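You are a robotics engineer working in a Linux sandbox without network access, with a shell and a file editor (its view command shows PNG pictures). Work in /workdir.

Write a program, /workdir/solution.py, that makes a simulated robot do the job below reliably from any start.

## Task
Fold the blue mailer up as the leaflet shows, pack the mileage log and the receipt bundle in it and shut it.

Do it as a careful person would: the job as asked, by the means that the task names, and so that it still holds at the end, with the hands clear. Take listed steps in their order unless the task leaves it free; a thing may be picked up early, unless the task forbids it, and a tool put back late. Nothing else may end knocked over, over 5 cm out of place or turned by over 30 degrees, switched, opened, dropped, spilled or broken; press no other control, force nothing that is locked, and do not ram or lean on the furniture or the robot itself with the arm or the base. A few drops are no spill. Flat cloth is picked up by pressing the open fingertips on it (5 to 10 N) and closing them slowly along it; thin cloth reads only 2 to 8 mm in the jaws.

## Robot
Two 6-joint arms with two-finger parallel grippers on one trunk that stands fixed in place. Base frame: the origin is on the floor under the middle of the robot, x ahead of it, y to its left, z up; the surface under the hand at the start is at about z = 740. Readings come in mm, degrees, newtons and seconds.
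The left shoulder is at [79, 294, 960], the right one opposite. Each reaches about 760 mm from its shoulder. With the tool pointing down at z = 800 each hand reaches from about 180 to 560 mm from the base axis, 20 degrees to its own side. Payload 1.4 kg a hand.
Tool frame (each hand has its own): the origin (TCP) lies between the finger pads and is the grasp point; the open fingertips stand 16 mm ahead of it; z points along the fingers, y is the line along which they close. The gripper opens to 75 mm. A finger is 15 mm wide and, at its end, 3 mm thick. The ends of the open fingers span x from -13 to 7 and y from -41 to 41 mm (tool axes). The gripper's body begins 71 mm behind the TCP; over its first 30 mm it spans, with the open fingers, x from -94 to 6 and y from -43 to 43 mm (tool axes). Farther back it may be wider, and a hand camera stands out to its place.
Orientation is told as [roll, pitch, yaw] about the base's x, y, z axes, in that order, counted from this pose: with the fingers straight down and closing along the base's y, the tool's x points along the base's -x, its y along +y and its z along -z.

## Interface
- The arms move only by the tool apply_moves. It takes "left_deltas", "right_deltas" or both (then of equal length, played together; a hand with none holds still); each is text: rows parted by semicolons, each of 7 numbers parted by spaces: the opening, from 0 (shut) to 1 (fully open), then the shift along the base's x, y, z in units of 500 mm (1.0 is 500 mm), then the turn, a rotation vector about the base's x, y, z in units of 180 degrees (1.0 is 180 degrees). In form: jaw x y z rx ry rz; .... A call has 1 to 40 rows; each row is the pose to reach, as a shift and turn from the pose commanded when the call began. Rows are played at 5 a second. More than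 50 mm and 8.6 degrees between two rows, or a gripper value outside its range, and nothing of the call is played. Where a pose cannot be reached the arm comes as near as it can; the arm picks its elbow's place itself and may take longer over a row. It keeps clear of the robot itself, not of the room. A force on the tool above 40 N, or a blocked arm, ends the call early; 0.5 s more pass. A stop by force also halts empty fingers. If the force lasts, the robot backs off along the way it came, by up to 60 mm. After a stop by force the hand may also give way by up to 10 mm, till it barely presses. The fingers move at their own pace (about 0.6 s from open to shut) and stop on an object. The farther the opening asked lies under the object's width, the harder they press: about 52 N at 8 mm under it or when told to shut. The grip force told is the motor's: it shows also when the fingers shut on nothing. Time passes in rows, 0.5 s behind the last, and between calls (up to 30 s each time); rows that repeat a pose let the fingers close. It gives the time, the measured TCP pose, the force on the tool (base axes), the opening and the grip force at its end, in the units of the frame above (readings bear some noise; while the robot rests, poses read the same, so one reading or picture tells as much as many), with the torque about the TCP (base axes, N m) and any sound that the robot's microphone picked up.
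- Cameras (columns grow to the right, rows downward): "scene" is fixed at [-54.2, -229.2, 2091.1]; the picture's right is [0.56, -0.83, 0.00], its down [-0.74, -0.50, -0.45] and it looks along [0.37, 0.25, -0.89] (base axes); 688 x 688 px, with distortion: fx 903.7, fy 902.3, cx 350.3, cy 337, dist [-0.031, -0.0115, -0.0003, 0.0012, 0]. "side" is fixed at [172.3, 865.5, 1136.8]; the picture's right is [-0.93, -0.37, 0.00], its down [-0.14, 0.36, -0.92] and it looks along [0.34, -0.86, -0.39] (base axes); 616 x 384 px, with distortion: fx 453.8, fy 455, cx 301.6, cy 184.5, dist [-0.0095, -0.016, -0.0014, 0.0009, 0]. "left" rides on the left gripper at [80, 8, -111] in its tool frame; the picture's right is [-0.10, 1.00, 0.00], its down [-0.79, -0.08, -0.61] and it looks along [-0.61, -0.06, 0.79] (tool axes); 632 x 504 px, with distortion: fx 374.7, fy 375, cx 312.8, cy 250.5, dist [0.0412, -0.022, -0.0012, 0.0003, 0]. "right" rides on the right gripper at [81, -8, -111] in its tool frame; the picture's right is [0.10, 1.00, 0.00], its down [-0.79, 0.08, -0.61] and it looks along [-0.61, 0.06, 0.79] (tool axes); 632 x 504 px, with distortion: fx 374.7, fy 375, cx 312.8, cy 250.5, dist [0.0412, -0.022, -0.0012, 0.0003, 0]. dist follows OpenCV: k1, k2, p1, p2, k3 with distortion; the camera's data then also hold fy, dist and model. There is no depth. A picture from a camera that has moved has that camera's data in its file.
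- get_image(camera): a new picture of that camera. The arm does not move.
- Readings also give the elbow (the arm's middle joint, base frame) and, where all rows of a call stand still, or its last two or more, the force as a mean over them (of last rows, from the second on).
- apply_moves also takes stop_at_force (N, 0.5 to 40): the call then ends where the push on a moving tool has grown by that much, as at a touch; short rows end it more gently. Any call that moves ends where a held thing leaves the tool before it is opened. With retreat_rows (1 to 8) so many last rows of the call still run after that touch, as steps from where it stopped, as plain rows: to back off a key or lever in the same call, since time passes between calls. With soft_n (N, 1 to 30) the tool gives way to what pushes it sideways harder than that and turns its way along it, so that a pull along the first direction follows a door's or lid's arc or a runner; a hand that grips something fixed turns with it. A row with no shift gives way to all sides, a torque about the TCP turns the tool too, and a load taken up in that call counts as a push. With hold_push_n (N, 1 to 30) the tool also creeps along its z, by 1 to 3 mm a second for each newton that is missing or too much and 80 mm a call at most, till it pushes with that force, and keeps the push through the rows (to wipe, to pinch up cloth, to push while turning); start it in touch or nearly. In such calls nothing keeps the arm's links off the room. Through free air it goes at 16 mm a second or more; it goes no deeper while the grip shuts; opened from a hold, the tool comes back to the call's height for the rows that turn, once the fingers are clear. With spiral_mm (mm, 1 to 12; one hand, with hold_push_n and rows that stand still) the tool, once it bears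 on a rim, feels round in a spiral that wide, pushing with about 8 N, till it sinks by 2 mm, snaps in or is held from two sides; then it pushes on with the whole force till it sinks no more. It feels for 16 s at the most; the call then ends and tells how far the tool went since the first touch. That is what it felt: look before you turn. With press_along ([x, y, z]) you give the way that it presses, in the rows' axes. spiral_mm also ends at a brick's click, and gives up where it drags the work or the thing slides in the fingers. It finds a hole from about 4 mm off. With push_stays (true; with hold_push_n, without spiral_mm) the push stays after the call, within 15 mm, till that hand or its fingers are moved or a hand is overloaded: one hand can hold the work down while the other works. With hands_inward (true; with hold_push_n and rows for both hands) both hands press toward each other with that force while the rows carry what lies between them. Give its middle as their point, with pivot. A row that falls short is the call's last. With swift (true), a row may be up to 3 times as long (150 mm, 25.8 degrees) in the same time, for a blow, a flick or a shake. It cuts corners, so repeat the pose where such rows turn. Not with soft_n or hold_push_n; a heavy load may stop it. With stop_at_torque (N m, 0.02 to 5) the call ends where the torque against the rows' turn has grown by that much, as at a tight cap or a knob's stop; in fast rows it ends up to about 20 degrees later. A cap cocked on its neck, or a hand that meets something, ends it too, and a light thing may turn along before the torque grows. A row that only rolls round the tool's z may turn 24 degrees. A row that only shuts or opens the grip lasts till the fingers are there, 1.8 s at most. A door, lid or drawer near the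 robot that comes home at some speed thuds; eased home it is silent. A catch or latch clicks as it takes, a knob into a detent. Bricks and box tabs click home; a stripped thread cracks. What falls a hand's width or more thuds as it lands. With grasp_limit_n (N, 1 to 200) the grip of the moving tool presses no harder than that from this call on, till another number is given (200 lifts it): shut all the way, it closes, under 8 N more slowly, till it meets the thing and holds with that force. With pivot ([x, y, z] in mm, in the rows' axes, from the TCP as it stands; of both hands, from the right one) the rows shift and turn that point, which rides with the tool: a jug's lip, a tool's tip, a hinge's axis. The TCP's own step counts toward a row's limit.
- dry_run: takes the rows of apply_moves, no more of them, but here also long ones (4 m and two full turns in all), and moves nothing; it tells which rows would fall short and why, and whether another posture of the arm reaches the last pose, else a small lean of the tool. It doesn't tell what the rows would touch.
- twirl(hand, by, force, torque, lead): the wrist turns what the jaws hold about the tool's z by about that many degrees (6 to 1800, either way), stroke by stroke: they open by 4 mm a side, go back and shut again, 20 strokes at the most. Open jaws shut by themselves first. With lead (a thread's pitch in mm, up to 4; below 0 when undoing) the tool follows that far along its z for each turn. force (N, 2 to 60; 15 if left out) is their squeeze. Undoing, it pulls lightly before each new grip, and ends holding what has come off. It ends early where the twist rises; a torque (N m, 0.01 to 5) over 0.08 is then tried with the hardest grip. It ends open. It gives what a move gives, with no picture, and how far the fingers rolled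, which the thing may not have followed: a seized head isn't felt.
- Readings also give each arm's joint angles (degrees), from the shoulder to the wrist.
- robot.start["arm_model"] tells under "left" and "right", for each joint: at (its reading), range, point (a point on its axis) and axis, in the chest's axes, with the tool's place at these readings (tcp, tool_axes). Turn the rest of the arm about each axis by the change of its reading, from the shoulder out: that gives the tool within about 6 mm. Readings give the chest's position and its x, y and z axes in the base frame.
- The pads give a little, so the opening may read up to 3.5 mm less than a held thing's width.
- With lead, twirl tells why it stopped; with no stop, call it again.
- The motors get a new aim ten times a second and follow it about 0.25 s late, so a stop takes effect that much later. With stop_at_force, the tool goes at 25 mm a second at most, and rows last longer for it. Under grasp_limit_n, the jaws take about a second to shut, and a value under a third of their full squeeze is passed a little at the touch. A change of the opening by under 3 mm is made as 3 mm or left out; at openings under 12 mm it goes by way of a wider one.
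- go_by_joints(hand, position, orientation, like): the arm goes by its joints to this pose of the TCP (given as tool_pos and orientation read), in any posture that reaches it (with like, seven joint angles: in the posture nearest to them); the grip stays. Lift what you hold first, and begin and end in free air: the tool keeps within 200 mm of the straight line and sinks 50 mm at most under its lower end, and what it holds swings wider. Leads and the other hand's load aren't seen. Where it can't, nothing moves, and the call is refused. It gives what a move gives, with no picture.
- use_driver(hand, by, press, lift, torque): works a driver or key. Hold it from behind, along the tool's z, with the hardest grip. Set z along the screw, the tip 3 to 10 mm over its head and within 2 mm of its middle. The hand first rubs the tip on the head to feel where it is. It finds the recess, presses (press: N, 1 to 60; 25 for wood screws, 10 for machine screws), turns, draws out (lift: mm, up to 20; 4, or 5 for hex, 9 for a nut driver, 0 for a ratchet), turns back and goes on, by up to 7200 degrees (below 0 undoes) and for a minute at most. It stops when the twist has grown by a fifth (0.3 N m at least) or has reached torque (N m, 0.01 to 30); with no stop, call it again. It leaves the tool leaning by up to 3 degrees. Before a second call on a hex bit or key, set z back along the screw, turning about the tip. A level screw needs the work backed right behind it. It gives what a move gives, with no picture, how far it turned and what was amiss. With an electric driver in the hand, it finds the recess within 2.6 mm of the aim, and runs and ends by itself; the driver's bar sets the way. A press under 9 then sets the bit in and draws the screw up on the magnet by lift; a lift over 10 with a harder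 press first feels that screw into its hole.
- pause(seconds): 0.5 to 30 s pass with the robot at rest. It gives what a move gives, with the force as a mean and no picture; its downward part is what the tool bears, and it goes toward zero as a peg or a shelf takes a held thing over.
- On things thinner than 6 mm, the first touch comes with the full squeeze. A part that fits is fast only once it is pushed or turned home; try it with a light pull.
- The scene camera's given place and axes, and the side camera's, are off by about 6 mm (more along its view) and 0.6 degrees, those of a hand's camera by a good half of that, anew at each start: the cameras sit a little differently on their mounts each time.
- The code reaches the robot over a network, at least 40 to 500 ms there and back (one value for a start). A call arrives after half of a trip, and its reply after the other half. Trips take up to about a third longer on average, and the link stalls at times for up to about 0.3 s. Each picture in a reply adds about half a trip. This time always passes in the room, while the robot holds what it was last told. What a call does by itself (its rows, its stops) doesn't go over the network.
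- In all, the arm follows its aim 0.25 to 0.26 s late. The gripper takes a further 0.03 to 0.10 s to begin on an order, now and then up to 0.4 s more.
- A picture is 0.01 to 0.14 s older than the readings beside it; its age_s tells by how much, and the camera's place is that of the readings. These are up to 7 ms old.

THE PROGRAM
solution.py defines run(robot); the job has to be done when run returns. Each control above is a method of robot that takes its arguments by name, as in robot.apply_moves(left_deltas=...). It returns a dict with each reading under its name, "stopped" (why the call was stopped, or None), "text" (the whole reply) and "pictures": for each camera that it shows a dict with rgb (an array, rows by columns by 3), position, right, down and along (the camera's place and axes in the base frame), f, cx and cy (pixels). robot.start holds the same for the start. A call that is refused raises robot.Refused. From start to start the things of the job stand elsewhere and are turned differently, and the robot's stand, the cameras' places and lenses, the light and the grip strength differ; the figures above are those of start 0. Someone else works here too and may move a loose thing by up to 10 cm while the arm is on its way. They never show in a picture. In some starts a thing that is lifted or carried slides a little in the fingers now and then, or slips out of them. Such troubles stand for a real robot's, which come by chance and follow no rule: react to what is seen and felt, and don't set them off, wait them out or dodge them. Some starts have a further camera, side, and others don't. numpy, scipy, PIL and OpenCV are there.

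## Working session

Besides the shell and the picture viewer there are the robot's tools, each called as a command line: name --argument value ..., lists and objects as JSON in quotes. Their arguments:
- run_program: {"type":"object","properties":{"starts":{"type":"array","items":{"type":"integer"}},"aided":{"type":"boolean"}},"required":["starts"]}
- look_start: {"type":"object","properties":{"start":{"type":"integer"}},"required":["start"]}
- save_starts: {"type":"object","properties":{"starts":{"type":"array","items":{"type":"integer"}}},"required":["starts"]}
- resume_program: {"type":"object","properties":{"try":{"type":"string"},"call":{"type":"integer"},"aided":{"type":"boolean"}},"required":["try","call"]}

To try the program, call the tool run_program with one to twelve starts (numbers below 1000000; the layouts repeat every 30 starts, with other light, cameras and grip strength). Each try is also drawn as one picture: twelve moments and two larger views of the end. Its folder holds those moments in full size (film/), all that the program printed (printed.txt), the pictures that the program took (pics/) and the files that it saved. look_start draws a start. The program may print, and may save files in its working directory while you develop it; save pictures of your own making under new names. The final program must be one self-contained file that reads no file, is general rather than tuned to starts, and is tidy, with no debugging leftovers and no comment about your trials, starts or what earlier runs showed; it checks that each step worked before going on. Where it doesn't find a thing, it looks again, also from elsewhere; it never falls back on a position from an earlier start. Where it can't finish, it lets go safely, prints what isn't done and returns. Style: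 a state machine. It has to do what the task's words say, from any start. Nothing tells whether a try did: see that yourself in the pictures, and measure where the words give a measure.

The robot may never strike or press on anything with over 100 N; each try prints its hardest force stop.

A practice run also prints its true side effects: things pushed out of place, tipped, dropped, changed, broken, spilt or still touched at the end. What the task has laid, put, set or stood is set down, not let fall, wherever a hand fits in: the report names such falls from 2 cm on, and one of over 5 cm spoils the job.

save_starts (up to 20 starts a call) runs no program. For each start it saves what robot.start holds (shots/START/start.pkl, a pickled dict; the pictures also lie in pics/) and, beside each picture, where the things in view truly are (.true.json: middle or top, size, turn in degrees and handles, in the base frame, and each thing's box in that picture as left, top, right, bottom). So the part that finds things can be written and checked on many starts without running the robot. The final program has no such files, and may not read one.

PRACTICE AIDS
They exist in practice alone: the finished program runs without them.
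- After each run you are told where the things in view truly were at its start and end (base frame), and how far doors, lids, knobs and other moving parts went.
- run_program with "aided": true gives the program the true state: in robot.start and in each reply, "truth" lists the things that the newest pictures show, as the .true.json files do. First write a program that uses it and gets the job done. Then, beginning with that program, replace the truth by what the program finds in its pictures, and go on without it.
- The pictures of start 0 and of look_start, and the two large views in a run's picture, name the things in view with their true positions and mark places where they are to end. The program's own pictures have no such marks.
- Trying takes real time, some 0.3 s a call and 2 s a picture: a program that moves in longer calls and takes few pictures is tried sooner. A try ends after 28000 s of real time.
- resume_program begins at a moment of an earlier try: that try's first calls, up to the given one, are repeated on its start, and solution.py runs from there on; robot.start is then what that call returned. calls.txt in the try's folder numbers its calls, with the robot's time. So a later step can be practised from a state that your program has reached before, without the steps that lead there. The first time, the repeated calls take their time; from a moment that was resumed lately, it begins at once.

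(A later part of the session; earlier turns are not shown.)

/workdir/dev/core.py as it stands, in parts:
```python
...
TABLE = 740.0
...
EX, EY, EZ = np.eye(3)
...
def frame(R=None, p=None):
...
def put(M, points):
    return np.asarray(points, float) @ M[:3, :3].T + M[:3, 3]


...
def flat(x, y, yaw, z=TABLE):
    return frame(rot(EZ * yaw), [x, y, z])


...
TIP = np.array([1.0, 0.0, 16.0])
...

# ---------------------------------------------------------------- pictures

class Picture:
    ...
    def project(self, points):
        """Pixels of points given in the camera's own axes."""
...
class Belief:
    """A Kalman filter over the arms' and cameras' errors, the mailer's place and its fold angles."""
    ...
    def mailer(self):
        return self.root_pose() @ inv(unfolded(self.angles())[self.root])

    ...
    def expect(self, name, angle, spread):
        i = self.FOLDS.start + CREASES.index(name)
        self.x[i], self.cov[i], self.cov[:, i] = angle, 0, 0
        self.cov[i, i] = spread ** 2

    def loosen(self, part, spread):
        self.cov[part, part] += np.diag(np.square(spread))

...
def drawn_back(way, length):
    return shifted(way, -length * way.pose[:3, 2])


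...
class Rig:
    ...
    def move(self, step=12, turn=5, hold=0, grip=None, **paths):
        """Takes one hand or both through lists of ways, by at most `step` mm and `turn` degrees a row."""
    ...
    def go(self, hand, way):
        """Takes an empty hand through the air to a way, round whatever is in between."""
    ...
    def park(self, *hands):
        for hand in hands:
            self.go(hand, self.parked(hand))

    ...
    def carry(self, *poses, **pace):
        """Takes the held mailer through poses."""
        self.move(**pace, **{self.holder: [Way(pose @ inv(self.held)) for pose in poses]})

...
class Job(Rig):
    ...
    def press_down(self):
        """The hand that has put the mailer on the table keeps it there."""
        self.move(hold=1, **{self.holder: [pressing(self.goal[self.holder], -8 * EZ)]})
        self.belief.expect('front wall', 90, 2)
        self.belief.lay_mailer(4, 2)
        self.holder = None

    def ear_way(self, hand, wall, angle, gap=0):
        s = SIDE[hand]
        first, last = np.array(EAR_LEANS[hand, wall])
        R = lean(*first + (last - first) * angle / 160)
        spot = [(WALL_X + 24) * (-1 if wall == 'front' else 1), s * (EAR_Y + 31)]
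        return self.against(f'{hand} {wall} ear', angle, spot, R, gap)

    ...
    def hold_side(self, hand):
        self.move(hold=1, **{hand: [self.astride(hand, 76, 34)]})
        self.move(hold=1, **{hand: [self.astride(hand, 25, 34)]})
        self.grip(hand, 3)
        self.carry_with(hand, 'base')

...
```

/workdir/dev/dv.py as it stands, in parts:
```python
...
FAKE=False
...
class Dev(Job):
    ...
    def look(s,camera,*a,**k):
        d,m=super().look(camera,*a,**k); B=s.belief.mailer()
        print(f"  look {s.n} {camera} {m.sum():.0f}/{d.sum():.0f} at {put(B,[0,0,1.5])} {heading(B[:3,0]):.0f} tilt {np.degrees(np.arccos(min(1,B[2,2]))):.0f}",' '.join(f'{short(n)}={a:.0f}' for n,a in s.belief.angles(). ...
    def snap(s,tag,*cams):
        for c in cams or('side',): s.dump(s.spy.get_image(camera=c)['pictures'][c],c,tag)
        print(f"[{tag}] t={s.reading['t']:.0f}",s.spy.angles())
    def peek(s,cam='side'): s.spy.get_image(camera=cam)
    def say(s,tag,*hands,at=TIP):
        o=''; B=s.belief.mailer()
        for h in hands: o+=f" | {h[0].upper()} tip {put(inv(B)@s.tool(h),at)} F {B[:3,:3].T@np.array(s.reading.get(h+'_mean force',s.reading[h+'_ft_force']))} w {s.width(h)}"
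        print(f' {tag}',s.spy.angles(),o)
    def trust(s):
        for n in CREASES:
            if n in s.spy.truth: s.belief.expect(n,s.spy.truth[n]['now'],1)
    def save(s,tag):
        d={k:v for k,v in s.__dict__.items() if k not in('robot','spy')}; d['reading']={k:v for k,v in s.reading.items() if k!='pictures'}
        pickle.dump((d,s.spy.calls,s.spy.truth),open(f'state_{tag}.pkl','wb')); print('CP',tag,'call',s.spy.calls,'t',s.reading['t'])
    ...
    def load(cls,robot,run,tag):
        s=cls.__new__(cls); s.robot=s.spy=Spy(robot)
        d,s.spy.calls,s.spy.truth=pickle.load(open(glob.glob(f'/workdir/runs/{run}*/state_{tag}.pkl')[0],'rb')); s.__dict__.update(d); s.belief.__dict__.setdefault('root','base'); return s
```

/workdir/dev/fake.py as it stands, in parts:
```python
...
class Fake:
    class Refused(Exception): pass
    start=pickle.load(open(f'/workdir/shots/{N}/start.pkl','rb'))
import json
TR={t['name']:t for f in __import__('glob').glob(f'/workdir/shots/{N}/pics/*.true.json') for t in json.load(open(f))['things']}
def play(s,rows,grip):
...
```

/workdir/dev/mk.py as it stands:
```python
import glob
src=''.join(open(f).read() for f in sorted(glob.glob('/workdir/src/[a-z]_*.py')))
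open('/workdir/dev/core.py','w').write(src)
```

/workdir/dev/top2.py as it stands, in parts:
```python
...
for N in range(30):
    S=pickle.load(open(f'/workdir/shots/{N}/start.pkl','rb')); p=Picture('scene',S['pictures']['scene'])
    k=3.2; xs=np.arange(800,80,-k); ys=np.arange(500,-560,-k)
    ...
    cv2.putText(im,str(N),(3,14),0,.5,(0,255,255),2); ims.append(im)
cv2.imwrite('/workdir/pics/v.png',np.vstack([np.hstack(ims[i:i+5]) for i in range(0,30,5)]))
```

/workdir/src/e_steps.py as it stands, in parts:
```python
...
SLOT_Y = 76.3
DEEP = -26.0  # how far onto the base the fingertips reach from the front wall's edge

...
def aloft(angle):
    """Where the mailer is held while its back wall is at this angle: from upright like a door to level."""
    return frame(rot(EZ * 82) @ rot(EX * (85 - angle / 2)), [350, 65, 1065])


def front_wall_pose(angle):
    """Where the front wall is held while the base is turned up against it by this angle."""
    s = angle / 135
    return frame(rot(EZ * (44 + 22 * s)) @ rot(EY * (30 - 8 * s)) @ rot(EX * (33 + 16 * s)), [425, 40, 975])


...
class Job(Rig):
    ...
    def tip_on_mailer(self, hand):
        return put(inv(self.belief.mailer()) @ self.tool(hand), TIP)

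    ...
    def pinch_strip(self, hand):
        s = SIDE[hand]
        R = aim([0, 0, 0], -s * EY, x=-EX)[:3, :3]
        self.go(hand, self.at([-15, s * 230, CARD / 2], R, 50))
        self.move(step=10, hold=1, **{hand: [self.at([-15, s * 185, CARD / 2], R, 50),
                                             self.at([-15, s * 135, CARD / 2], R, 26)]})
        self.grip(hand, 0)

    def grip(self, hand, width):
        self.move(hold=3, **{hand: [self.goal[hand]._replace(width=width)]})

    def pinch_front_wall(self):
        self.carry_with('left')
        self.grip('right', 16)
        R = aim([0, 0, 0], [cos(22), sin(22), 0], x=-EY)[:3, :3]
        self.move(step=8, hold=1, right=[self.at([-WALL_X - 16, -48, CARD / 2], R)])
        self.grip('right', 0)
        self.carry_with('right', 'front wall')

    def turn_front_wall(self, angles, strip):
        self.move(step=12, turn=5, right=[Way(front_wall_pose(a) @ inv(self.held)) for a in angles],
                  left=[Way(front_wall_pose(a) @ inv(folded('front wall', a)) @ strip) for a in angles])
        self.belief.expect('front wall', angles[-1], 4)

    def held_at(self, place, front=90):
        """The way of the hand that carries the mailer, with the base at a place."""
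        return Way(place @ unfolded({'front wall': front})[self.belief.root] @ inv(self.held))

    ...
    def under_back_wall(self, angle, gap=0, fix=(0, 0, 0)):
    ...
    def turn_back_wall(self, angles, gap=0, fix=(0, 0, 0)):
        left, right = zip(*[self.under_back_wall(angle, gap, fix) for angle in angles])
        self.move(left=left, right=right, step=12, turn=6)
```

```bash
cd /workdir; for r in 039 040 044; do cut -c1-230 runs/${r}_start27/log.txt; echo; done; sed -n 1,3p runs/044_start27/calls.txt | cut -c1-200
```

```text
CP cal call 16 t 40.6
  look 8 left 101/101 at [369.4  92.9 741.5] -7 tilt 0  | TRUE box [377.0, 93.0, 741.0] -8 tilt 0 
 slot box [377.0, 94.0, 741.0] -8 tilt 0   | L tip [-0.1 78.3 -0.1] F [ 0.8 -0.2  3.1] w 0.0
[aloft] t=65 box [352.0, 119.0, 947.0] 49 tilt 10 
CP aloft call 25 t 65.0
  look 10 left 78/83 at [345.3 121.1 947.8] 50 tilt 10  | TRUE box [352.0, 119.0, 947.0] 49 tilt 10 
[-42] t=78 box [352.0, 120.0, 946.0] 49 tilt 11 
  box [352.0, 120.0, 946.0] 49 tilt 11   | R tip [-44.3   0.2   1.7] F [-0.6  0.8 -0.1] w 24.0
[-36] t=79 box [352.0, 120.0, 946.0] 49 tilt 11 
  box [352.0, 120.0, 946.0] 49 tilt 11   | R tip [-36.8   1.1   2. ] F [-0.9  0.2  0.9] w 24.0
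[-30] t=80 box [351.0, 120.0, 946.0] 49 tilt 11 
  box [351.0, 120.0, 946.0] 49 tilt 11   | R tip [-30.9   0.4   3.5] F [-0.6 -0.3  0.5] w 24.0
[-24] t=82 box [353.0, 121.0, 945.0] 49 tilt 10 
  box [353.0, 121.0, 945.0] 49 tilt 10   | R tip [-28.1   0.4   2.8] F [-2.3 -0.8 -0.5] w 24.0
[-18] t=83 box [357.0, 127.0, 943.0] 50 tilt 9 
  box [357.0, 127.0, 943.0] 50 tilt 9   | R tip [-26.1  -0.    1.1] F [-3.8  0.3  0.4] w 24.0
[pinched] t=88 box [363.0, 133.0, 974.0] 50 tilt 6 
  box [363.0, 133.0, 974.0] 50 tilt 6   | R tip [-26.   -0.2   2.7] F [1.3 1.3 1.8] w 2.2
  look 18 left 83/85 at [355.9 134.8 973.3] 51 tilt 6  | TRUE box [363.0, 133.0, 974.0] 50 tilt 6 
  box [363.0, 133.0, 974.0] 50 tilt 6   | R tip [-28.2  -0.6   1.6] F [1.2 1.2 1.9] w 2.2
CP pinched call 44 t 87.9
  look 19 scene 272/276 at [344.7 112.2 937.8] 46 tilt 60  | TRUE box [351.0, 113.0, 935.0] 18 tilt 60 
[under] t=100 box [351.0, 113.0, 935.0] 17 tilt 60 
CP under call 49 t 99.6
[30] t=102 box [368.0, 112.0, 950.0] 34 tilt 53 bw=10
  box [368.0, 112.0, 950.0] 34 tilt 53 bw=10  | L tip [90.7 55.6  9.8] F [-2.7 -1.2 -3.2] w 0.0 | R tip [-21.9   3.7   3.9] F [-1.2  0.6  3.6] w 2.2
lution.py", line 6, in run
    try: exp.run(robot)
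         ~~~~~~~^^^^^^^
  File "/workdir/dev/exp.py", line 10, in run
    g.turn_back_wall(A); g.snap(A[-1]); b.expect('back wall',A[-1],1); g.say('','left','right')
    ~~~~~~~~~~~~~~~~^^^
  File "/workdir/dev/core.py", line 884, in turn_back_wall
    self.move(left=left, right=right, step=12, turn=6)
    ~~~~~~~~~^^^^^^^^^^^^^^^^^^^^^^^^^^^^^^^^^^^^^^^^^
  File "/workdir/dev/core.py", line 675, in move
    q = self.order_for(hand, way, last[hand][2])
  File "/workdir/dev/core.py", line 664, in order_for
    raise Trouble(f'the {hand} hand cannot reach {way.pose[:3, 3].round()}')
core.Trouble: the left hand cannot reach [ 394.  206. 1005.]


  look 10 left 79/84 at [343.1 118.2 948.4] 55 tilt 10  | TRUE box [350.0, 118.0, 948.0] 55 tilt 10 
  box [350.0, 118.0, 949.0] 55 tilt 11   | R tip [-27.4   1.2   1.2] F [-2.  -0.   0.2] w 2.2
CP pinched call 31 t 82.2
shut 83.6 0.0 0.0
pause 85.7 0.0 0.1
pause 87.8 0.0 0.0
pause 89.8 0.0 0.0
limit 91.7 0.0 0.1
wide 97.7 0.0 0.1
shut 104.3 0.0 0.0
up 105.9 0.0 0.0
  box [355.0, 125.0, 984.0] 55 tilt 5   | L tip [ 2.5 76.7  1.3] F [-3.5  1.3 -7.2] w 0.0 | R tip [-27.4   1.2   1.2] F [1.9 0.4 1.7] w 2.2
  look 11 left 83/83 at [348.7 126.9 984.5] 55 tilt 6  | TRUE box [355.0, 125.0, 984.0] 55 tilt 5 
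  box [355.0, 125.0, 984.0] 55 tilt 5   | R tip [-29.8   0.6  -0.5] F [1.8 0.4 1.7] w 2.2
  look 12 left 36/101 at [ 353.5   62.4 1060.7] 80 tilt 83  | TRUE box [353.0, 56.0, 1057.0] 20 tilt 85 
[under] t=122 box [353.0, 56.0, 1057.0] 20 tilt 85 
CP under call 45 t 121.5
[30] t=124 box [363.0, 55.0, 1058.0] 63 tilt 73 bw=12
  box [363.0, 55.0, 1058.0] 63 tilt 73 bw=12  | L tip [97.5 44.5 16.8] F [-0.6  2.  -1. ] w 0.0 | R tip [-28.6   0.9  -2.5] F [-0.6 -0.5  2.6] w 2.2
   fix [-3.3  0.4  7.6]
[60] t=126 box [368.0, 53.0, 1062.0] 71 tilt 58 bw=45
  box [368.0, 53.0, 1062.0] 71 tilt 58 bw=45  | L tip [80.7 42.3 44. ] F [ 3.1 -2.2 -5.5] w 0.0 | R tip [-28.6   0.9  -2.5] F [-4.2 -0.7  3.1] w 2.2
   fix [-8.1  2.6  9.5]
[90] t=128 box [357.0, 59.0, 1060.0] 76 tilt 43 bw=101
  box [357.0, 59.0, 1060.0] 76 tilt 43 bw=101  | L tip [38.7 46.6 68.3] F [ 3.  -0.6 -0.7] w 0.0 | R tip [-28.6   0.9  -2.5] F [-3.7  0.2 -3.1] w 2.2
   fix [-0.3  1.3 -1.5]
[120] t=130 box [354.0, 64.0, 1059.0] 78 tilt 29 bw=134
  box [354.0, 64.0, 1059.0] 78 tilt 29 bw=134  | L tip [10.7 48.8 51.2] F [1.3 0.3 0.2] w 0.0 | R tip [-28.6   0.9  -2.5] F [-2.  -0.8 -5.5] w 2.2
   fix [ 8.6 -1.7 -3.7]
[140] t=132 box [355.0, 64.0, 1055.0] 79 tilt 19 bw=138 lbe=-5
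  box [355.0, 64.0, 1055.0] 79 tilt 19 bw=138 lbe=-5  | L tip [ 6.5 40.9 47.7] F [ 1.4 -0.8  6.5] w 0.0 | R tip [-28.6   0.9  -2.5] F [-2.8  1.1 -4.6] w 2.2
   fix [  9.2   1.5 -12.2]
[150] t=134 box [354.0, 63.0, 1049.0] 79 tilt 15 bw=142 lbe=-14
  box [354.0, 63.0, 1049.0] 79 tilt 15 bw=142 lbe=-14  | L tip [ 3.1 41.8 44. ] F [ 2.5 -1.5  9.8] w 0.0 | R tip [-28.6   0.9  -2.5] F [-3.8  2.6 -6.2] w 2.2
   fix [  7.9   4.1 -23.6]
[150] t=134 box [354.0, 63.0, 1048.0] 79 tilt 16 bw=143 lbe=-18
  box [354.0, 63.0, 1048.0] 79 tilt 16 bw=143 lbe=-18  | L tip [ 1.8 42.6 42.4] F [ 3.9 -0.2  9.6] w 0.0 | R tip [-28.6   0.9  -2.5] F [-2.5  0.2 -6.5] w 2.2
   fix [  7.8   6.  -33.8]
[150] t=135 box [354.0, 63.0, 1044.0] 79 tilt 16 bw=145 lbe=-22
  box [354.0, 63.0, 1044.0] 79 tilt 16 bw=145 lbe=-22  | L tip [ 0.5 43.6 40.6] F [ 3.5 -0.9  9.9] w 0.0 | R tip [-28.6   0.9  -2.5] F [-2.2  1.3 -8.4] w 2.2
   fix [  8.7   7.1 -42.5]
[end] t=140 box [355.0, 60.0, 1057.0] 72 tilt 58 bw=81 lbe=-8 rbe=-8
CP back call 63 t 140.0

  look 23 scene 283/285 at [420.3  27.6 972. ] 41 tilt 46 bw=76 lbe=-8 rbe=-8 | TRUE box [425.0, 27.0, 973.0] 19 tilt 46 bw=75 lbe=-8 rbe=-8
[135] t=169 box [429.0, -30.0, 1025.0] 42 tilt 98 fw=134 bw=39 lfe=-1 lbe=-8 rbe=-8
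  look 25 scene 209/252 at [ 442.9   20.6 1008. ] 19 tilt 43 fw=59 bw=69 lbe=-8 rbe=-8 | TRUE box [449.0, 18.0, 1007.0] 34 tilt 43 fw=59 bw=70 lfe=-1 low=1 rbe=-8
CP front call 79 t 175.9
  look 26 scene 219/237 at [345.4 166.  741.5] 0 tilt 0 fw=91 bw=69 lbe=-7 rbe=-8 | TRUE box [351.0, 165.0, 742.0] 0 tilt 0 fw=90 bw=70 l=-1 lfe=-1 lbe=-5 rbe=-6
[down] t=188 box [351.0, 165.0, 742.0] 0 tilt 0 fw=90 bw=70 l=-1 lfe=-1 lbe=-5 rbe=-6
  box [351.0, 165.0, 742.0] 0 tilt 0 fw=90 bw=70 l=-1 lfe=-1 lbe=-5 rbe=-6  | R tip [-45.8 -45.7  20.5] F [-0.4  0.3 11.6] w 2.2
CP down call 85 t 188.2
  look 28 left 130/132 at [345.2 166.5 741.5] 0 tilt 0 fw=91 bw=70 lbe=-6 rbe=-8 | TRUE box [351.0, 165.0, 742.0] 0 tilt 0 fw=90 bw=70 lbe=-5 rbe=-6
 pre box [351.0, 165.0, 742.0] 0 tilt 0 fw=90 bw=70 lbe=-5 rbe=-6  | L tip [ 82.2 146.1  46.1] F [-1.6  0.   0.8] w 0.0
[by] t=194 box [351.0, 165.0, 742.0] 0 tilt 0 fw=90 bw=70 lfe=-1 lbe=-5 rbe=-6
[45] t=196 box [351.0, 165.0, 745.0] 0 tilt 4 fw=93 bw=82 lfe=-1 lbe=32 rbe=-6
miss [-1.3 -0.   2.9] [-1.9 -3.6 -4.8]
[90] t=199 box [351.0, 165.0, 742.0] 0 tilt 0 fw=90 bw=78 lfe=-1 lbe=94 rbe=-6
miss [ 2.9  1.7 -1.1] [-2.  -3.5 -4.8]
[130] t=201 box [351.0, 165.0, 741.0] 0 tilt 0 fw=90 bw=63 l=-1 lfe=-1 lbe=133
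miss [-3.7  1.5 -2.2] [-2.  -3.5 -4.8]
[insist] t=203 box [351.0, 165.0, 741.0] 0 tilt 0 fw=90 bw=63 l=-1 lfe=-1 lbe=129
miss [ 0.6 -0.1  0.2] [-2.  -3.6 -4.8]
[off] t=205 box [351.0, 165.0, 742.0] 0 tilt 0 fw=90 bw=63 lfe=-1 lbe=72 rbe=-6
  look 35 left 104/189 at [344.8 166.4 741.5] 0 tilt 0 fw=90 bw=70 lbe=68 rbe=-8 | TRUE box [351.0, 165.0, 741.0] 0 tilt 0 fw=90 bw=63 lfe=-1 lbe=72 rbe=-6
  look 36 left 128/150 at [344.9 166.5 741.5] 0 tilt 0 fw=90 bw=70 lbe=67 rbe=-8 | TRUE box [351.0, 165.0, 742.0] 0 tilt 0 fw=90 bw=63 lfe=-1 lbe=72 rbe=-6
 pre box [351.0, 165.0, 742.0] 0 tilt 0 fw=90 bw=63 lfe=-1 lbe=72 rbe=-6  | L tip [-72.3 147.2  55.5] F [0.6 0.4 0.5] w 0.0
[by] t=215 box [351.0, 165.0, 742.0] 0 tilt 0 fw=90 bw=63 lfe=-1 lbe=72 rbe=-6
[45] t=218 box [351.0, 165.0, 742.0] 0 tilt 0 fw=90 bw=63 lfe=37 lbe=72 rbe=-6
miss [ 4.5  1.2 -1.6] [-1.8 -3.6 -4.8]
[90] t=220 box [351.0, 165.0, 742.0] 0 tilt 0 fw=89 bw=63 lfe=96 lbe=72 rbe=-6
miss [ 2.5  3.8 -0.6] [-1.8 -3.6 -4.8]
[130] t=222 box [351.0, 165.0, 742.0] 0 tilt 0 fw=89 bw=63 lfe=147 lbe=72 rbe=-6
miss [ 9.4  2.5 -1.7] [-1.8 -3.6 -4.8]
[insist] t=225 box [351.0, 165.0, 742.0] 0 tilt 0 fw=89 bw=63 lfe=130 lbe=72 rbe=-6
miss [0.2 1.7 0.7] [-1.8 -3.6 -4.8]
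[off] t=228 box [351.0, 165.0, 741.0] 0 tilt 0 fw=89 bw=63 lfe=76 lbe=72 rbe=-6
  look 43 left 64/87 at [344.8 166.5 741.5] 0 tilt 0 fw=90 bw=69 lfe=68 lbe=67 rbe=-8 | TRUE box [351.0, 165.0, 741.0] 0 tilt 0 fw=89 bw=63 lfe=76 lbe=72 rbe=-6
  look 44 scene 94/196 at [344.9 166.5 741.5] 0 tilt 0 fw=90 bw=70 lfe=68 lbe=67 rbe=-8 | TRUE box [351.0, 165.0, 741.0] 0 tilt 0 fw=89 bw=63 lfe=76 lbe=72 rbe=-6
CP ears call 119 t 227.8

1 2.4 s apply_moves
2 2.5 s get_image
3 8.8 s apply_moves
```

```bash
cd /workdir/dev; cat > exp.py <<'E'
from dv import *
def run(robot):
    g=Dev.load(robot,'052','free'); b=g.belief; h='right'; g.trust()
    for n,a in (('back wall',64),('lid',0),('left outer wall',90),('left wall top',90),('left inner wall',90),('left back ear',90),('left front ear',90)): b.expect(n,a,1)
    def st(t): g.peek('right'); g.say(t,h)
    g.park('right'); g.hold_side('left'); g.say('held','left')
    g.carry(frame(p=10*EZ)@b.mailer(),flat(350,210,0,TABLE+10),flat(350,210,0),hold=1); g.press_down(); g.look('scene'); g.save('heldleft')
    W=lambda a,gap=0:g.ear_way(h,'front',a,gap)
    g.go(h,drawn_back(W(0,10),45)); g.look(h); g.move(right=[W(0,10)]); now=0
    for most,wait,back in((90,0,30),(90,25,30),(130,0,55),(130,25,55),(165,0,70)):
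        g.move(step=8,right=[W(a) for a in np.linspace(now,most,6)]); st(f'at {most}')
        if wait: g.reading=g.robot.pause(seconds=wait); st('waited')
        g.move(step=8,right=[W(a)._replace(loads=()) for a in np.linspace(most,back,4)]); st('rest'); now=back
    g.snap('end','scene','side','right')
E
python3 fake.py
```

```text
held t=324  L [-27.   79.9  25. ] q[ 15  15 138  12  95  14]: lfe=-0f low=-3f lwt=-2f liw=-3f gap 463
at 90 t=337  L [-27.   79.9  25. ] q[  3  15 141  13  92   3]: lfe=-0f low=-3f lwt=-2f liw=-4f  R [-15.5 -88.1  25.5] q[ 50  43  99   2  62 -33]:  gap 76
rest t=340  L [-27.   79.9  25. ] q[  3  15 141  13  92   3]: lfe=-0f low=-3f lwt=-2f liw=-4f  R [ -38.3 -111.    25.5] q[ 54  37 109   0  77 -30]: rfe=-3f gap 82
at 90 t=342  L [-27.   79.9  25. ] q[  3  15 141  13  92   3]: lfe=-0f low=-3f lwt=-2f liw=-4f  R [-15.5 -88.1  25.5] q[ 50  43  99   2  62 -33]:  gap 76Traceback (most recent call last):
  File "/workdir/dev/fake.py", line 36, in <module>
    import exp; exp.FAKE=True; t=time.time(); exp.run(Fake()); print('cpu',round(time.time()-t,1))
                                              ~~~~~~~^^^^^^^^
  File "/workdir/dev/exp.py", line 12, in run
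    if wait: g.reading=g.robot.pause(seconds=wait); st('waited')
                       ^^^^^^^^^^^^^
  File "/workdir/dev/dv.py", line 17, in __getattr__
    f=getattr(s.robot,n)
AttributeError: 'Fake' object has no attribute 'pause'
```

```bash
cd /workdir/dev; sed -i 's/    class Refused(Exception): pass/    class Refused(Exception): pass\n    def pause(s,**k): return s.start/' fake.py; python3 fake.py | cut -c1-220 | tail -5
```

```text
rest t=13  L [-27.   79.9  25. ] q[  3  15 141  13  92   3]: lfe=-0f low=-3f lwt=-2f liw=-4f  R [ -26.7 -105.7   25.5] q[ 52  39 107   1  71 -32]:  gap 82
at 165 t=17  L [-27.   79.9  25. ] q[  3  15 141  13  92   3]: lfe=-0f low=-3f lwt=-2f liw=-4f  R [-34.2 -51.1  25.5] q[ 50  52  85  15  48 -32]:  gap 48
rest t=20  L [-27.   79.9  25. ] q[  3  15 141  13  92   3]: lfe=-0f low=-3f lwt=-2f liw=-4f  R [-20.5 -99.2  25.5] q[ 50  41 104   2  67 -33]:  gap 81
end t=20  L [-27.   79.9  25. ] q[  3  15 141  13  92   3]: lfe=-0f low=-3f lwt=-2f liw=-4f  R [-20.5 -99.2  25.5] q[ 50  41 104   2  67 -33]:  gap 81
cpu 0.3
```

resume_program --try "052_start27" --call 182 --aided true

```text
start 27: the program ran to its end; ended at 419 s after 37 calls; force stops 0; side effects: records box left side is still touched; records box left inner is still touched; picture: runs/055_start27/film.png
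truly, at the start (base frame, mm): blue mailer middle [377.0, 93.0, 741.0], turned -98.0 degrees; mileage log middle [536.0, -284.0, 752.0], turned -127.0 degrees; blue mailer inside top [381.0, 93.0, 743.0], turned -98.0 degrees; receipt bundle middle [461.0, -219.0, 752.0], turned -136.0 degrees; blue mailer front wall middle [304.0, 103.0, 741.0], turned to 0.0 degrees (shut 90.0, open 0.0); blue mailer right front ear middle [292.0, 4.0, 741.0], turned to -0.0 degrees (shut 90.0, open 0.0); blue mailer right outer wall middle [362.0, -17.0, 741.0], turned to -0.0 degrees (shut 90.0, open 0.0); blue mailer left front ear middle [319.0, 202.0, 741.0], turned to -0.0 degrees (shut 90.0, open 0.0); blue mailer back wall middle [451.0, 83.0, 741.0], turned to -0.0 degrees (shut 90.0, open 0.0); blue mailer left outer wall middle [392.0, 203.0, 741.0], turned to -0.0 degrees (shut 90.0, open 0.0); blue mailer right wall top middle [358.0, -47.0, 741.0], turned to -0.0 degrees (shut 90.0, open 0.0); blue mailer right back ear middle [436.0, -15.0, 741.0], turned to 0.0 degrees (shut 90.0, open 0.0); blue mailer left wall top middle [396.0, 234.0, 741.0], turned to -0.0 degrees (shut 90.0, open 0.0); blue mailer right inner wall middle [354.0, -77.0, 741.0], turned to -0.0 degrees (shut 90.0, open 0.0); blue mailer left back ear middle [462.0, 183.0, 741.0], turned to 0.0 degrees (shut 90.0, open 0.0); blue mailer left inner wall middle [400.0, 264.0, 741.0], turned to -0.0 degrees (shut 90.0, open 0.0)
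truly, at the end (base frame, mm): blue mailer middle [357.0, 209.0, 741.0], turned -90.0 degrees; mileage log middle [536.0, -284.0, 752.0], turned -127.0 degrees; blue mailer inside top [361.0, 209.0, 743.0], turned -90.0 degrees; receipt bundle middle [461.0, -219.0, 752.0], turned -136.0 degrees; blue mailer left front ear middle [330.0, 290.0, 768.0], turned to 89.4 degrees (shut 90.0, open 0.0); blue mailer left inner wall middle [357.0, 286.0, 770.0], turned to 88.9 degrees (shut 90.0, open 0.0); blue mailer left outer wall middle [357.0, 293.0, 769.0], turned to 90.0 degrees (shut 90.0, open 0.0); blue mailer right front ear middle [329.0, 130.0, 768.0], turned to 92.1 degrees (shut 90.0, open 0.0); blue mailer left wall top middle [357.0, 289.0, 796.0], turned to 91.6 degrees (shut 90.0, open 0.0); blue mailer right outer wall middle [356.0, 98.0, 742.0], turned to 0.7 degrees (shut 90.0, open 0.0); blue mailer right wall top middle [356.0, 68.0, 742.0], turned to 0.0 degrees (shut 90.0, open 0.0); blue mailer right inner wall middle [355.0, 38.0, 743.0], turned to -0.0 degrees (shut 90.0, open 0.0); blue mailer left back ear middle [397.0, 289.0, 774.0], turned to 89.4 degrees (shut 90.0, open 0.0); blue mailer front wall middle [310.0, 210.0, 769.0], turned to 89.5 degrees (shut 90.0, open 0.0); blue mailer right back ear middle [416.0, 109.0, 764.0], turned to -6.3 degrees (shut 90.0, open 0.0); blue mailer back wall middle [415.0, 209.0, 766.0], turned to 64.4 degrees (shut 90.0, open 0.0)
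truly, parts that move: blue mailer front wall turns from 90 (shut) to 0 (open) degrees: 0 at the start, 0 to 89.6 on the way, 89.5 at the end; blue mailer right front ear turns from 90 (shut) to 0 (open) degrees: -0 at the start, -0 to 171.9 on the way, 92.1 at the end; blue mailer right outer wall turns from 90 (shut) to 0 (open) degrees: -0 at the start, -0 to 0.7 on the way, 0.7 at the end; blue mailer left front ear turns from 90 (shut) to 0 (open) degrees: -0 at the start, -0 to 89.5 on the way, 89.4 at the end; blue mailer back wall turns from 90 (shut) to 0 (open) degrees: -0 at the start, -0 to 64.4 on the way, 64.4 at the end; blue mailer left outer wall turns from 90 (shut) to 0 (open) degrees: -0 at the start, -0 to 90 on the way, 90 at the end; blue mailer right wall top turns from 90 (shut) to 0 (open) degrees: -0 at the start, -0 to -0 on the way, 0 at the end; blue mailer right back ear turns from 90 (shut) to 0 (open) degrees: 0 at the start, -6.3 to 0 on the way, -6.3 at the end
```

```bash
cd /workdir; ./lg; python3 dev/sheet.py -n 3 -w 450
```

```text
/workdir/runs/055_start27
 held box [354.0, 156.0, 742.0] -1 tilt 0 fw=90 bw=64 lfe=89 lbe=89 low=90 lwt=92 liw=89 rbe=-6  | L tip [-26.3  79.8  24.4] F [-0.5  0.   0.2] w 8.9
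  look 64 scene 203/210 at [349.  210.6 741.5] -0 tilt 0 fw=91 bw=64 lfe=90 lbe=90 low=90 lwt=90 liw=90 rbe=-6 | TRUE box [356.0, 209.0, 741.0] -1 tilt 0 fw=90 bw=64 lfe=90 lbe=90 low=90 lwt=92 liw=89 rbe=-6
CP heldleft call 189 t 331.8
  look 65 right 122/125 at [349.9 210.9 741.5] -0 tilt 0 fw=90 bw=65 lfe=90 lbe=90 low=90 lwt=90 liw=90 rbe=-6 | TRUE box [356.0, 209.0, 741.0] -1 tilt 0 fw=90 bw=64 lfe=89 lbe=89 low=90 lwt=92 liw=89
 at 90 box [358.0, 209.0, 741.0] 0 tilt 0 fw=90 bw=64 lfe=90 lbe=90 low=90 lwt=92 liw=89 rfe=96 rbe=-6  | R tip [-16.5 -82.2  33.1] F [-2.  -3.2  1.1] w 0.0
 rest box [358.0, 209.0, 741.0] 0 tilt 0 fw=90 bw=64 lfe=90 lbe=90 low=90 lwt=92 liw=89 rfe=48 rbe=-6  | R tip [ -37.6 -111.1   23.2] F [ 1.1  1.2 -2.1] w 0.0
 at 90 box [358.0, 209.0, 741.0] 0 tilt 0 fw=90 lfe=90 lbe=90 low=90 lwt=92 liw=89 rfe=103 rbe=-6  | R tip [-15.3 -77.5  35.4] F [-0.8 -2.3 -0.4] w 0.0
 waited box [357.0, 209.0, 741.0] 0 tilt 0 fw=90 lfe=90 lbe=90 low=90 lwt=92 liw=89 rfe=103 rbe=-6  | R tip [-13.5 -77.3  36. ] F [-0.7 -1.4  0.3] w 0.0
 rest box [357.0, 209.0, 741.0] 0 tilt 0 fw=90 bw=64 lfe=89 lbe=90 low=90 lwt=92 liw=89 rfe=60 rbe=-6  | R tip [ -37.6 -111.7   23.5] F [ 1.5  2.5 -1.6] w 0.0
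 at 130 box [357.0, 209.0, 741.0] 0 tilt 0 fw=90 bw=64 lfe=90 lbe=90 low=90 lwt=92 liw=89 rfe=140 rbe=-6  | R tip [-22.8 -59.9  29.8] F [-1.2 -1.   0.7] w 0.0
 rest box [357.0, 209.0, 741.0] 0 tilt 0 fw=90 bw=64 lfe=89 lbe=89 low=90 lwt=92 liw=89 rfe=72 rbe=-6  | R tip [ -28.4 -106.    22.4] F [2.3 1.  0.4] w 0.0
 at 130 box [357.0, 209.0, 741.0] 0 tilt 0 fw=90 bw=64 lfe=89 lbe=90 low=90 lwt=92 liw=89 rfe=140 rbe=-6  | R tip [-24.3 -60.2  31.7] F [ 0.3 -1.6  0.9] w 0.0
 waited box [357.0, 209.0, 741.0] 0 tilt 0 fw=90 bw=64 lfe=89 lbe=89 low=90 lwt=92 liw=89 rfe=139 rbe=-6  | R tip [-23.5 -60.1  31.7] F [-0.4 -1.3  0.5] w 0.0
 rest box [357.0, 209.0, 741.0] 0 tilt 0 fw=90 bw=64 lfe=89 lbe=89 low=90 lwt=92 liw=89 rfe=83 rbe=-6  | R tip [ -27.6 -107.8   23.1] F [2.3 0.5 1.2] w 0.0
 at 165 box [357.0, 209.0, 741.0] 0 tilt 0 fw=90 bw=64 lfe=89 lbe=89 low=90 lwt=92 liw=89 rfe=172 rbe=-6  | R tip [-39.8 -49.5  27.9] F [ 0.5 -2.2  2.2] w 0.0
 rest box [357.0, 209.0, 741.0] 0 tilt 0 fw=90 bw=64 lfe=89 lbe=89 low=90 lwt=92 liw=89 rfe=92 rbe=-6  | R tip [-21.3 -99.9  22.8] F [ 2.8  2.2 -1.3] w 0.0
[end] t=418 box [357.0, 209.0, 741.0] 0 tilt 0 fw=90 bw=64 lfe=89 lbe=89 low=90 lwt=92 liw=89 rfe=92 rbe=-6
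/workdir/runs/055_start27
```

```bash
cd /workdir/dev; cat > exp.py <<'E'
from dv import *
def run(robot):
    g=Dev.load(robot,'055','heldleft'); b=g.belief; h='right'
    def st(t):
        g.peek('right'); print(t,'t=%.0f'%g.reading['t'],g.spy.truth.get('right front ear',{}).get('now'),'right front ear' in g.spy.fresh)
    def wait(s):
        while s>0: g.reading=g.robot.pause(seconds=min(30,s)); s-=30
    W=lambda a,gap=0:g.ear_way(h,'front',a,gap)
    g.go(h,drawn_back(W(0,10),45)); g.look(h); g.move(right=[W(0,10)]); now=0
    for most,w,back in((125,0,45),(125,6,50),(125,15,50),(125,30,55),(125,60,60),(125,120,65)):
        g.move(step=8,right=[W(a) for a in np.linspace(now,most,6)]); st(f'at {most}')
        wait(w)
        g.move(step=8,right=[W(a)._replace(loads=()) for a in np.linspace(most,back,4)]); st(f'rest after {w}'); now=back
    wait(60); st('60 s free')
    F=lambda a:W(a)._replace(loads=())
    for w in (0,25):
        g.move(right=[drawn_back(F(60),60),drawn_back(F(150),60),F(150)]); st('inside')
        g.move(step=8,right=[F(a) for a in np.linspace(150,55,6)],hold=1); st('opened'); wait(w)
        g.move(step=8,right=[F(a) for a in np.linspace(55,150,6)]); st(f'rest after open {w}')
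        g.move(right=[drawn_back(F(150),60),drawn_back(F(50),60),F(50)])
        g.move(step=8,right=[W(a) for a in np.linspace(50,105,4)]); st('nudged')
        g.move(step=8,right=[F(a) for a in np.linspace(105,50,4)]); st('rest nudged')
E
python3 fake.py | tail -1
```

```text
cpu 0.4
```

resume_program --try "055_start27" --call 189 --aided true

```text
start 27: the program ran to its end; ended at 732 s after 62 calls; force stops 0; side effects: records box left side is still touched; records box left inner is still touched; picture: runs/056_start27/film.png
truly, at the start (base frame, mm): blue mailer middle [377.0, 93.0, 741.0], turned -98.0 degrees; mileage log middle [536.0, -284.0, 752.0], turned -127.0 degrees; blue mailer inside top [381.0, 93.0, 743.0], turned -98.0 degrees; receipt bundle middle [461.0, -219.0, 752.0], turned -136.0 degrees; blue mailer front wall middle [304.0, 103.0, 741.0], turned to 0.0 degrees (shut 90.0, open 0.0); blue mailer right front ear middle [292.0, 4.0, 741.0], turned to -0.0 degrees (shut 90.0, open 0.0); blue mailer right outer wall middle [362.0, -17.0, 741.0], turned to -0.0 degrees (shut 90.0, open 0.0); blue mailer left front ear middle [319.0, 202.0, 741.0], turned to -0.0 degrees (shut 90.0, open 0.0); blue mailer back wall middle [451.0, 83.0, 741.0], turned to -0.0 degrees (shut 90.0, open 0.0); blue mailer left outer wall middle [392.0, 203.0, 741.0], turned to -0.0 degrees (shut 90.0, open 0.0); blue mailer right wall top middle [358.0, -47.0, 741.0], turned to -0.0 degrees (shut 90.0, open 0.0); blue mailer right back ear middle [436.0, -15.0, 741.0], turned to 0.0 degrees (shut 90.0, open 0.0); blue mailer left wall top middle [396.0, 234.0, 741.0], turned to -0.0 degrees (shut 90.0, open 0.0); blue mailer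 right inner wall middle [354.0, -77.0, 741.0], turned to -0.0 degrees (shut 90.0, open 0.0); blue mailer left back ear middle [462.0, 183.0, 741.0], turned to 0.0 degrees (shut 90.0, open 0.0); blue mailer left inner wall middle [400.0, 264.0, 741.0], turned to -0.0 degrees (shut 90.0, open 0.0)
truly, at the end (base frame, mm): blue mailer middle [356.0, 210.0, 741.0], turned -91.0 degrees; mileage log middle [536.0, -284.0, 752.0], turned -127.0 degrees; blue mailer inside top [360.0, 210.0, 743.0], turned -91.0 degrees; receipt bundle middle [461.0, -219.0, 752.0], turned -136.0 degrees; blue mailer left front ear middle [330.0, 290.0, 767.0], turned to 89.4 degrees (shut 90.0, open 0.0); blue mailer left inner wall middle [356.0, 287.0, 770.0], turned to 88.9 degrees (shut 90.0, open 0.0); blue mailer left outer wall middle [356.0, 293.0, 769.0], turned to 90.0 degrees (shut 90.0, open 0.0); blue mailer left wall top middle [356.0, 290.0, 796.0], turned to 91.6 degrees (shut 90.0, open 0.0); blue mailer right front ear middle [328.0, 127.0, 767.0], turned to 82.3 degrees (shut 90.0, open 0.0); blue mailer right outer wall middle [354.0, 99.0, 742.0], turned to 0.6 degrees (shut 90.0, open 0.0); blue mailer right wall top middle [354.0, 68.0, 742.0], turned to -0.0 degrees (shut 90.0, open 0.0); blue mailer right inner wall middle [354.0, 38.0, 742.0], turned to -0.0 degrees (shut 90.0, open 0.0); blue mailer left back ear middle [396.0, 289.0, 774.0], turned to 89.4 degrees (shut 90.0, open 0.0); blue mailer front wall middle [309.0, 210.0, 769.0], turned to 90.5 degrees (shut 90.0, open 0.0); blue mailer right back ear middle [414.0, 109.0, 764.0], turned to -6.3 degrees (shut 90.0, open 0.0); blue mailer back wall middle [414.0, 209.0, 766.0], turned to 64.5 degrees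 (shut 90.0, open 0.0)
truly, parts that move: blue mailer front wall turns from 90 (shut) to 0 (open) degrees: 0 at the start, 0 to 90.7 on the way, 90.5 at the end; blue mailer right front ear turns from 90 (shut) to 0 (open) degrees: -0 at the start, -0 to 140.2 on the way, 82.3 at the end; blue mailer right outer wall turns from 90 (shut) to 0 (open) degrees: -0 at the start, -0 to 0.7 on the way, 0.6 at the end; blue mailer left front ear turns from 90 (shut) to 0 (open) degrees: -0 at the start, -0 to 89.5 on the way, 89.4 at the end; blue mailer back wall turns from 90 (shut) to 0 (open) degrees: -0 at the start, -0 to 64.5 on the way, 64.5 at the end; blue mailer left outer wall turns from 90 (shut) to 0 (open) degrees: -0 at the start, -0 to 90 on the way, 90 at the end; blue mailer right wall top turns from 90 (shut) to 0 (open) degrees: -0 at the start, -0 to -0 on the way, -0 at the end; blue mailer right back ear turns from 90 (shut) to 0 (open) degrees: 0 at the start, -6.3 to 0 on the way, -6.3 at the end
```

```bash
cd /workdir; ./lg
```

```text
/workdir/runs/056_start27
  look 65 right 123/126 at [349.8 210.8 741.5] -0 tilt 0 fw=90 bw=65 lfe=90 lbe=90 low=90 lwt=90 liw=90 rbe=-6 | TRUE box [356.0, 209.0, 741.0] -1 tilt 0 fw=90 bw=64 lfe=89 lbe=89 low=90 lwt=92 liw=89
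at 125 t=342 132.2 True
rest after 0 t=344 67.8 True
at 125 t=347 138.9 True
rest after 6 t=356 81.0 True
at 125 t=359 136.6 True
rest after 15 t=377 81.0 True
at 125 t=379 136.6 True
rest after 30 t=412 81.0 True
at 125 t=415 138.2 True
rest after 60 t=479 81.7 True
at 125 t=481 136.6 True
rest after 120 t=606 81.7 True
60 s free t=668 81.6 True
inside t=672 140.2 True
opened t=675 82.2 True
rest after open 0 t=678 138.9 True
nudged t=684 117.3 True
rest nudged t=687 82.3 True
inside t=691 138.3 True
opened t=694 82.3 True
rest after open 25 t=722 138.8 True
nudged t=729 118.4 True
rest nudged t=731 82.3 True
```

```bash
cd /workdir; python3 - <<'E'
import re
p='src/e_steps.py'; s=open(p).read()
s+='''
    def wait(self, seconds):
        self.reading = self.robot.pause(seconds=seconds)

    def fold_back_wall(self):
        self.park('left')
        self.carry(aloft(0), step=15, turn=4)
        self.belief.loosen(Belief.PLACE, [3, 3, 3, 2, 2, 2])
        self.look('scene')
        self.go('left', self.under_back_wall(0, 25)[0])
        fix = np.zeros(3)
        for angles in ((0, 15, 30), (45, 60), (75, 90), (105, 120), (130, 140), (142,)):
            self.turn_back_wall(angles, 0, fix)
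            left, right = self.under_back_wall(angles[-1])
            fix += 0.5 * (put(inv(right.pose @ self.held) @ left.pose, TIP) - self.tip_on_mailer('left'))
        self.wait(SETTING_TIME)
        self.turn_back_wall((125, 110, 95, 80))
        self.turn_back_wall((70,), 15)
        self.belief.expect('back wall', 80, 8)
        self.move(left=[drawn_back(self.goal['left'], 70)])

    def fold_front_wall(self):
        self.park('left')
        self.carry(front_wall_pose(0), step=15, turn=4)
        self.belief.loosen(Belief.PLACE, [3, 3, 3, 2, 2, 2])
        self.look('scene')
        self.pinch_strip('left')
        self.pinch_front_wall()
        strip = inv(self.belief.mailer()) @ self.goal['left'].pose
        self.turn_front_wall((10, 30, 50, 70, 90, 105, 120, 135), strip)
        self.wait(SETTING_TIME)
        self.turn_front_wall((120, 100, 80, 70), strip)
        self.grip('left', 30)
        self.move(step=15, left=[drawn_back(self.goal['left'], 90)])
        self.park('left')

    def set_down(self):
        place = flat(350, 165, 0)
        self.move(step=15, turn=4, right=[self.held_at(frame(p=height * EZ) @ place, front)
                                          for height, front in ((130, 70), (55, 70), (10, 80), (0, 90))])
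        self.press_down()
        self.look('scene')
'''
s=s.replace("DEEP = -26.0","SETTING_TIME = 5  # seconds for which a crease is held, so that it keeps its fold\nDEEP = -26.0")
open(p,'w').write(s)
E
cd dev; python3 mk.py; cat > exp.py <<'E'
from dv import *
def run(robot):
    g=Dev(robot)
    for f in 'find_mailer calibrate take_by_slot lift_blank pinch_base leave_slot fold_back_wall fold_front_wall set_down'.split():
        getattr(g,f)(); 
        if not FAKE: g.snap(f,'scene'); g.save(f)
E
for i in $(seq 0 29); do echo -n "$i: "; python3 fake.py $i 2>&1 | grep -v '^  ' | sort | uniq | tail -3 | cut -c1-110 | tr '\n' '|'; echo; done
```

```text
0: cpu 0.7|
1: StopIteration|Traceback (most recent call last):|
2: cpu 0.7|
3: cpu 0.7|
4: cpu 0.7|
5: cpu 0.7|
6: cpu 0.7|
7: Traceback (most recent call last):|core.Trouble: the right hand finds no clear way to [412. 208. 923.]|
8: TRUNK right [226.5 -24.8 846.4]|TRUNK right [228.4 -28.7 847.5]|Traceback (most recent call last):|
9: Traceback (most recent call last):|core.Trouble: the left hand finds no clear way to [339. 278. 841.]|
10: TRUNK left [215.4 213.4 846.2]|TRUNK left [216.  218.6 847.9]|cpu 0.7|
11: cpu 0.7|
12: cpu 0.7|
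13: cpu 0.8|
14: TRUNK right [226.1  87.8 846.2]|TRUNK right [227.6  83.8 847.3]|Traceback (most recent call last):|
15: cpu 0.8|
16: cpu 0.7|
17: cpu 0.7|
18: StopIteration|TRUNK left [229.9 156.3 844.8]|Traceback (most recent call last):|
19: StopIteration|Traceback (most recent call last):|
20: Traceback (most recent call last):|core.Trouble: the right hand finds no clear way to [411. 206. 923.]|
21: StopIteration|Traceback (most recent call last):|
22: StopIteration|Traceback (most recent call last):|
23: cpu 0.8|
24: StopIteration|Traceback (most recent call last):|
25: StopIteration|Traceback (most recent call last):|
26: cpu 0.7|
27: cpu 0.8|
28: cpu 0.8|
29: cpu 0.7|
```

```bash
cd /workdir/dev; cat > lay.py <<'E'
from core import *
import pickle,json,glob,sys
tiles=[]
ids=list(map(int,sys.argv[1:]))
for N in ids:
    S=pickle.load(open(f'/workdir/shots/{N}/start.pkl','rb')); P=Picture('scene',S['pictures']['scene'])
    k=2.8; xs=np.arange(900,50,-k); ys=np.arange(640,-460,-k)
    G=np.stack(np.meshgrid(xs,ys,indexing='ij'),-1); px=P.project(put(inv(P.pose),np.dstack([G,np.full(G.shape[:2],741.)])))
    im=np.ascontiguousarray(cv2.remap(P.rgb,px[...,0].astype('f'),px[...,1].astype('f'),cv2.INTER_LINEAR)[...,::-1])
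    f=lambda p:np.round(np.c_[(640-p[:,1])/k,(900-p[:,0])/k]).astype(np.int32)
    for x in range(100,900,100): cv2.line(im,*map(tuple,f(np.array([[x,640],[x,615.]]))),(0,0,255)); cv2.putText(im,str(x),(10,int((900-x)/k)+4),0,.35,(0,0,255))
    m={t['name']:t for f_ in glob.glob(f'/workdir/shots/{N}/pics/*.true.json') for t in json.load(open(f_))['things']}['blue mailer']
    cv2.polylines(im,[f(put(flat(350,160,0),np.array([[-101,-198,0],[-101,198,0],[241,198,0],[241,-198,0]])))],True,(0,255,255))
    cv2.putText(im,f"{N}: {m['centre'][0]:.0f},{m['centre'][1]:.0f},{m['yaw']+90:.0f}",(50,14),0,.5,(0,0,0),2)
    tiles.append(im)
cv2.imwrite('/workdir/pics/v.png',np.vstack([np.hstack(tiles[i:i+4]) for i in range(0,len(tiles),4)]))
E
python3 lay.py 1 8 9 10 14 18 19 21 22 24 25 7 20 23 15 12
```

```text
(no output)
```

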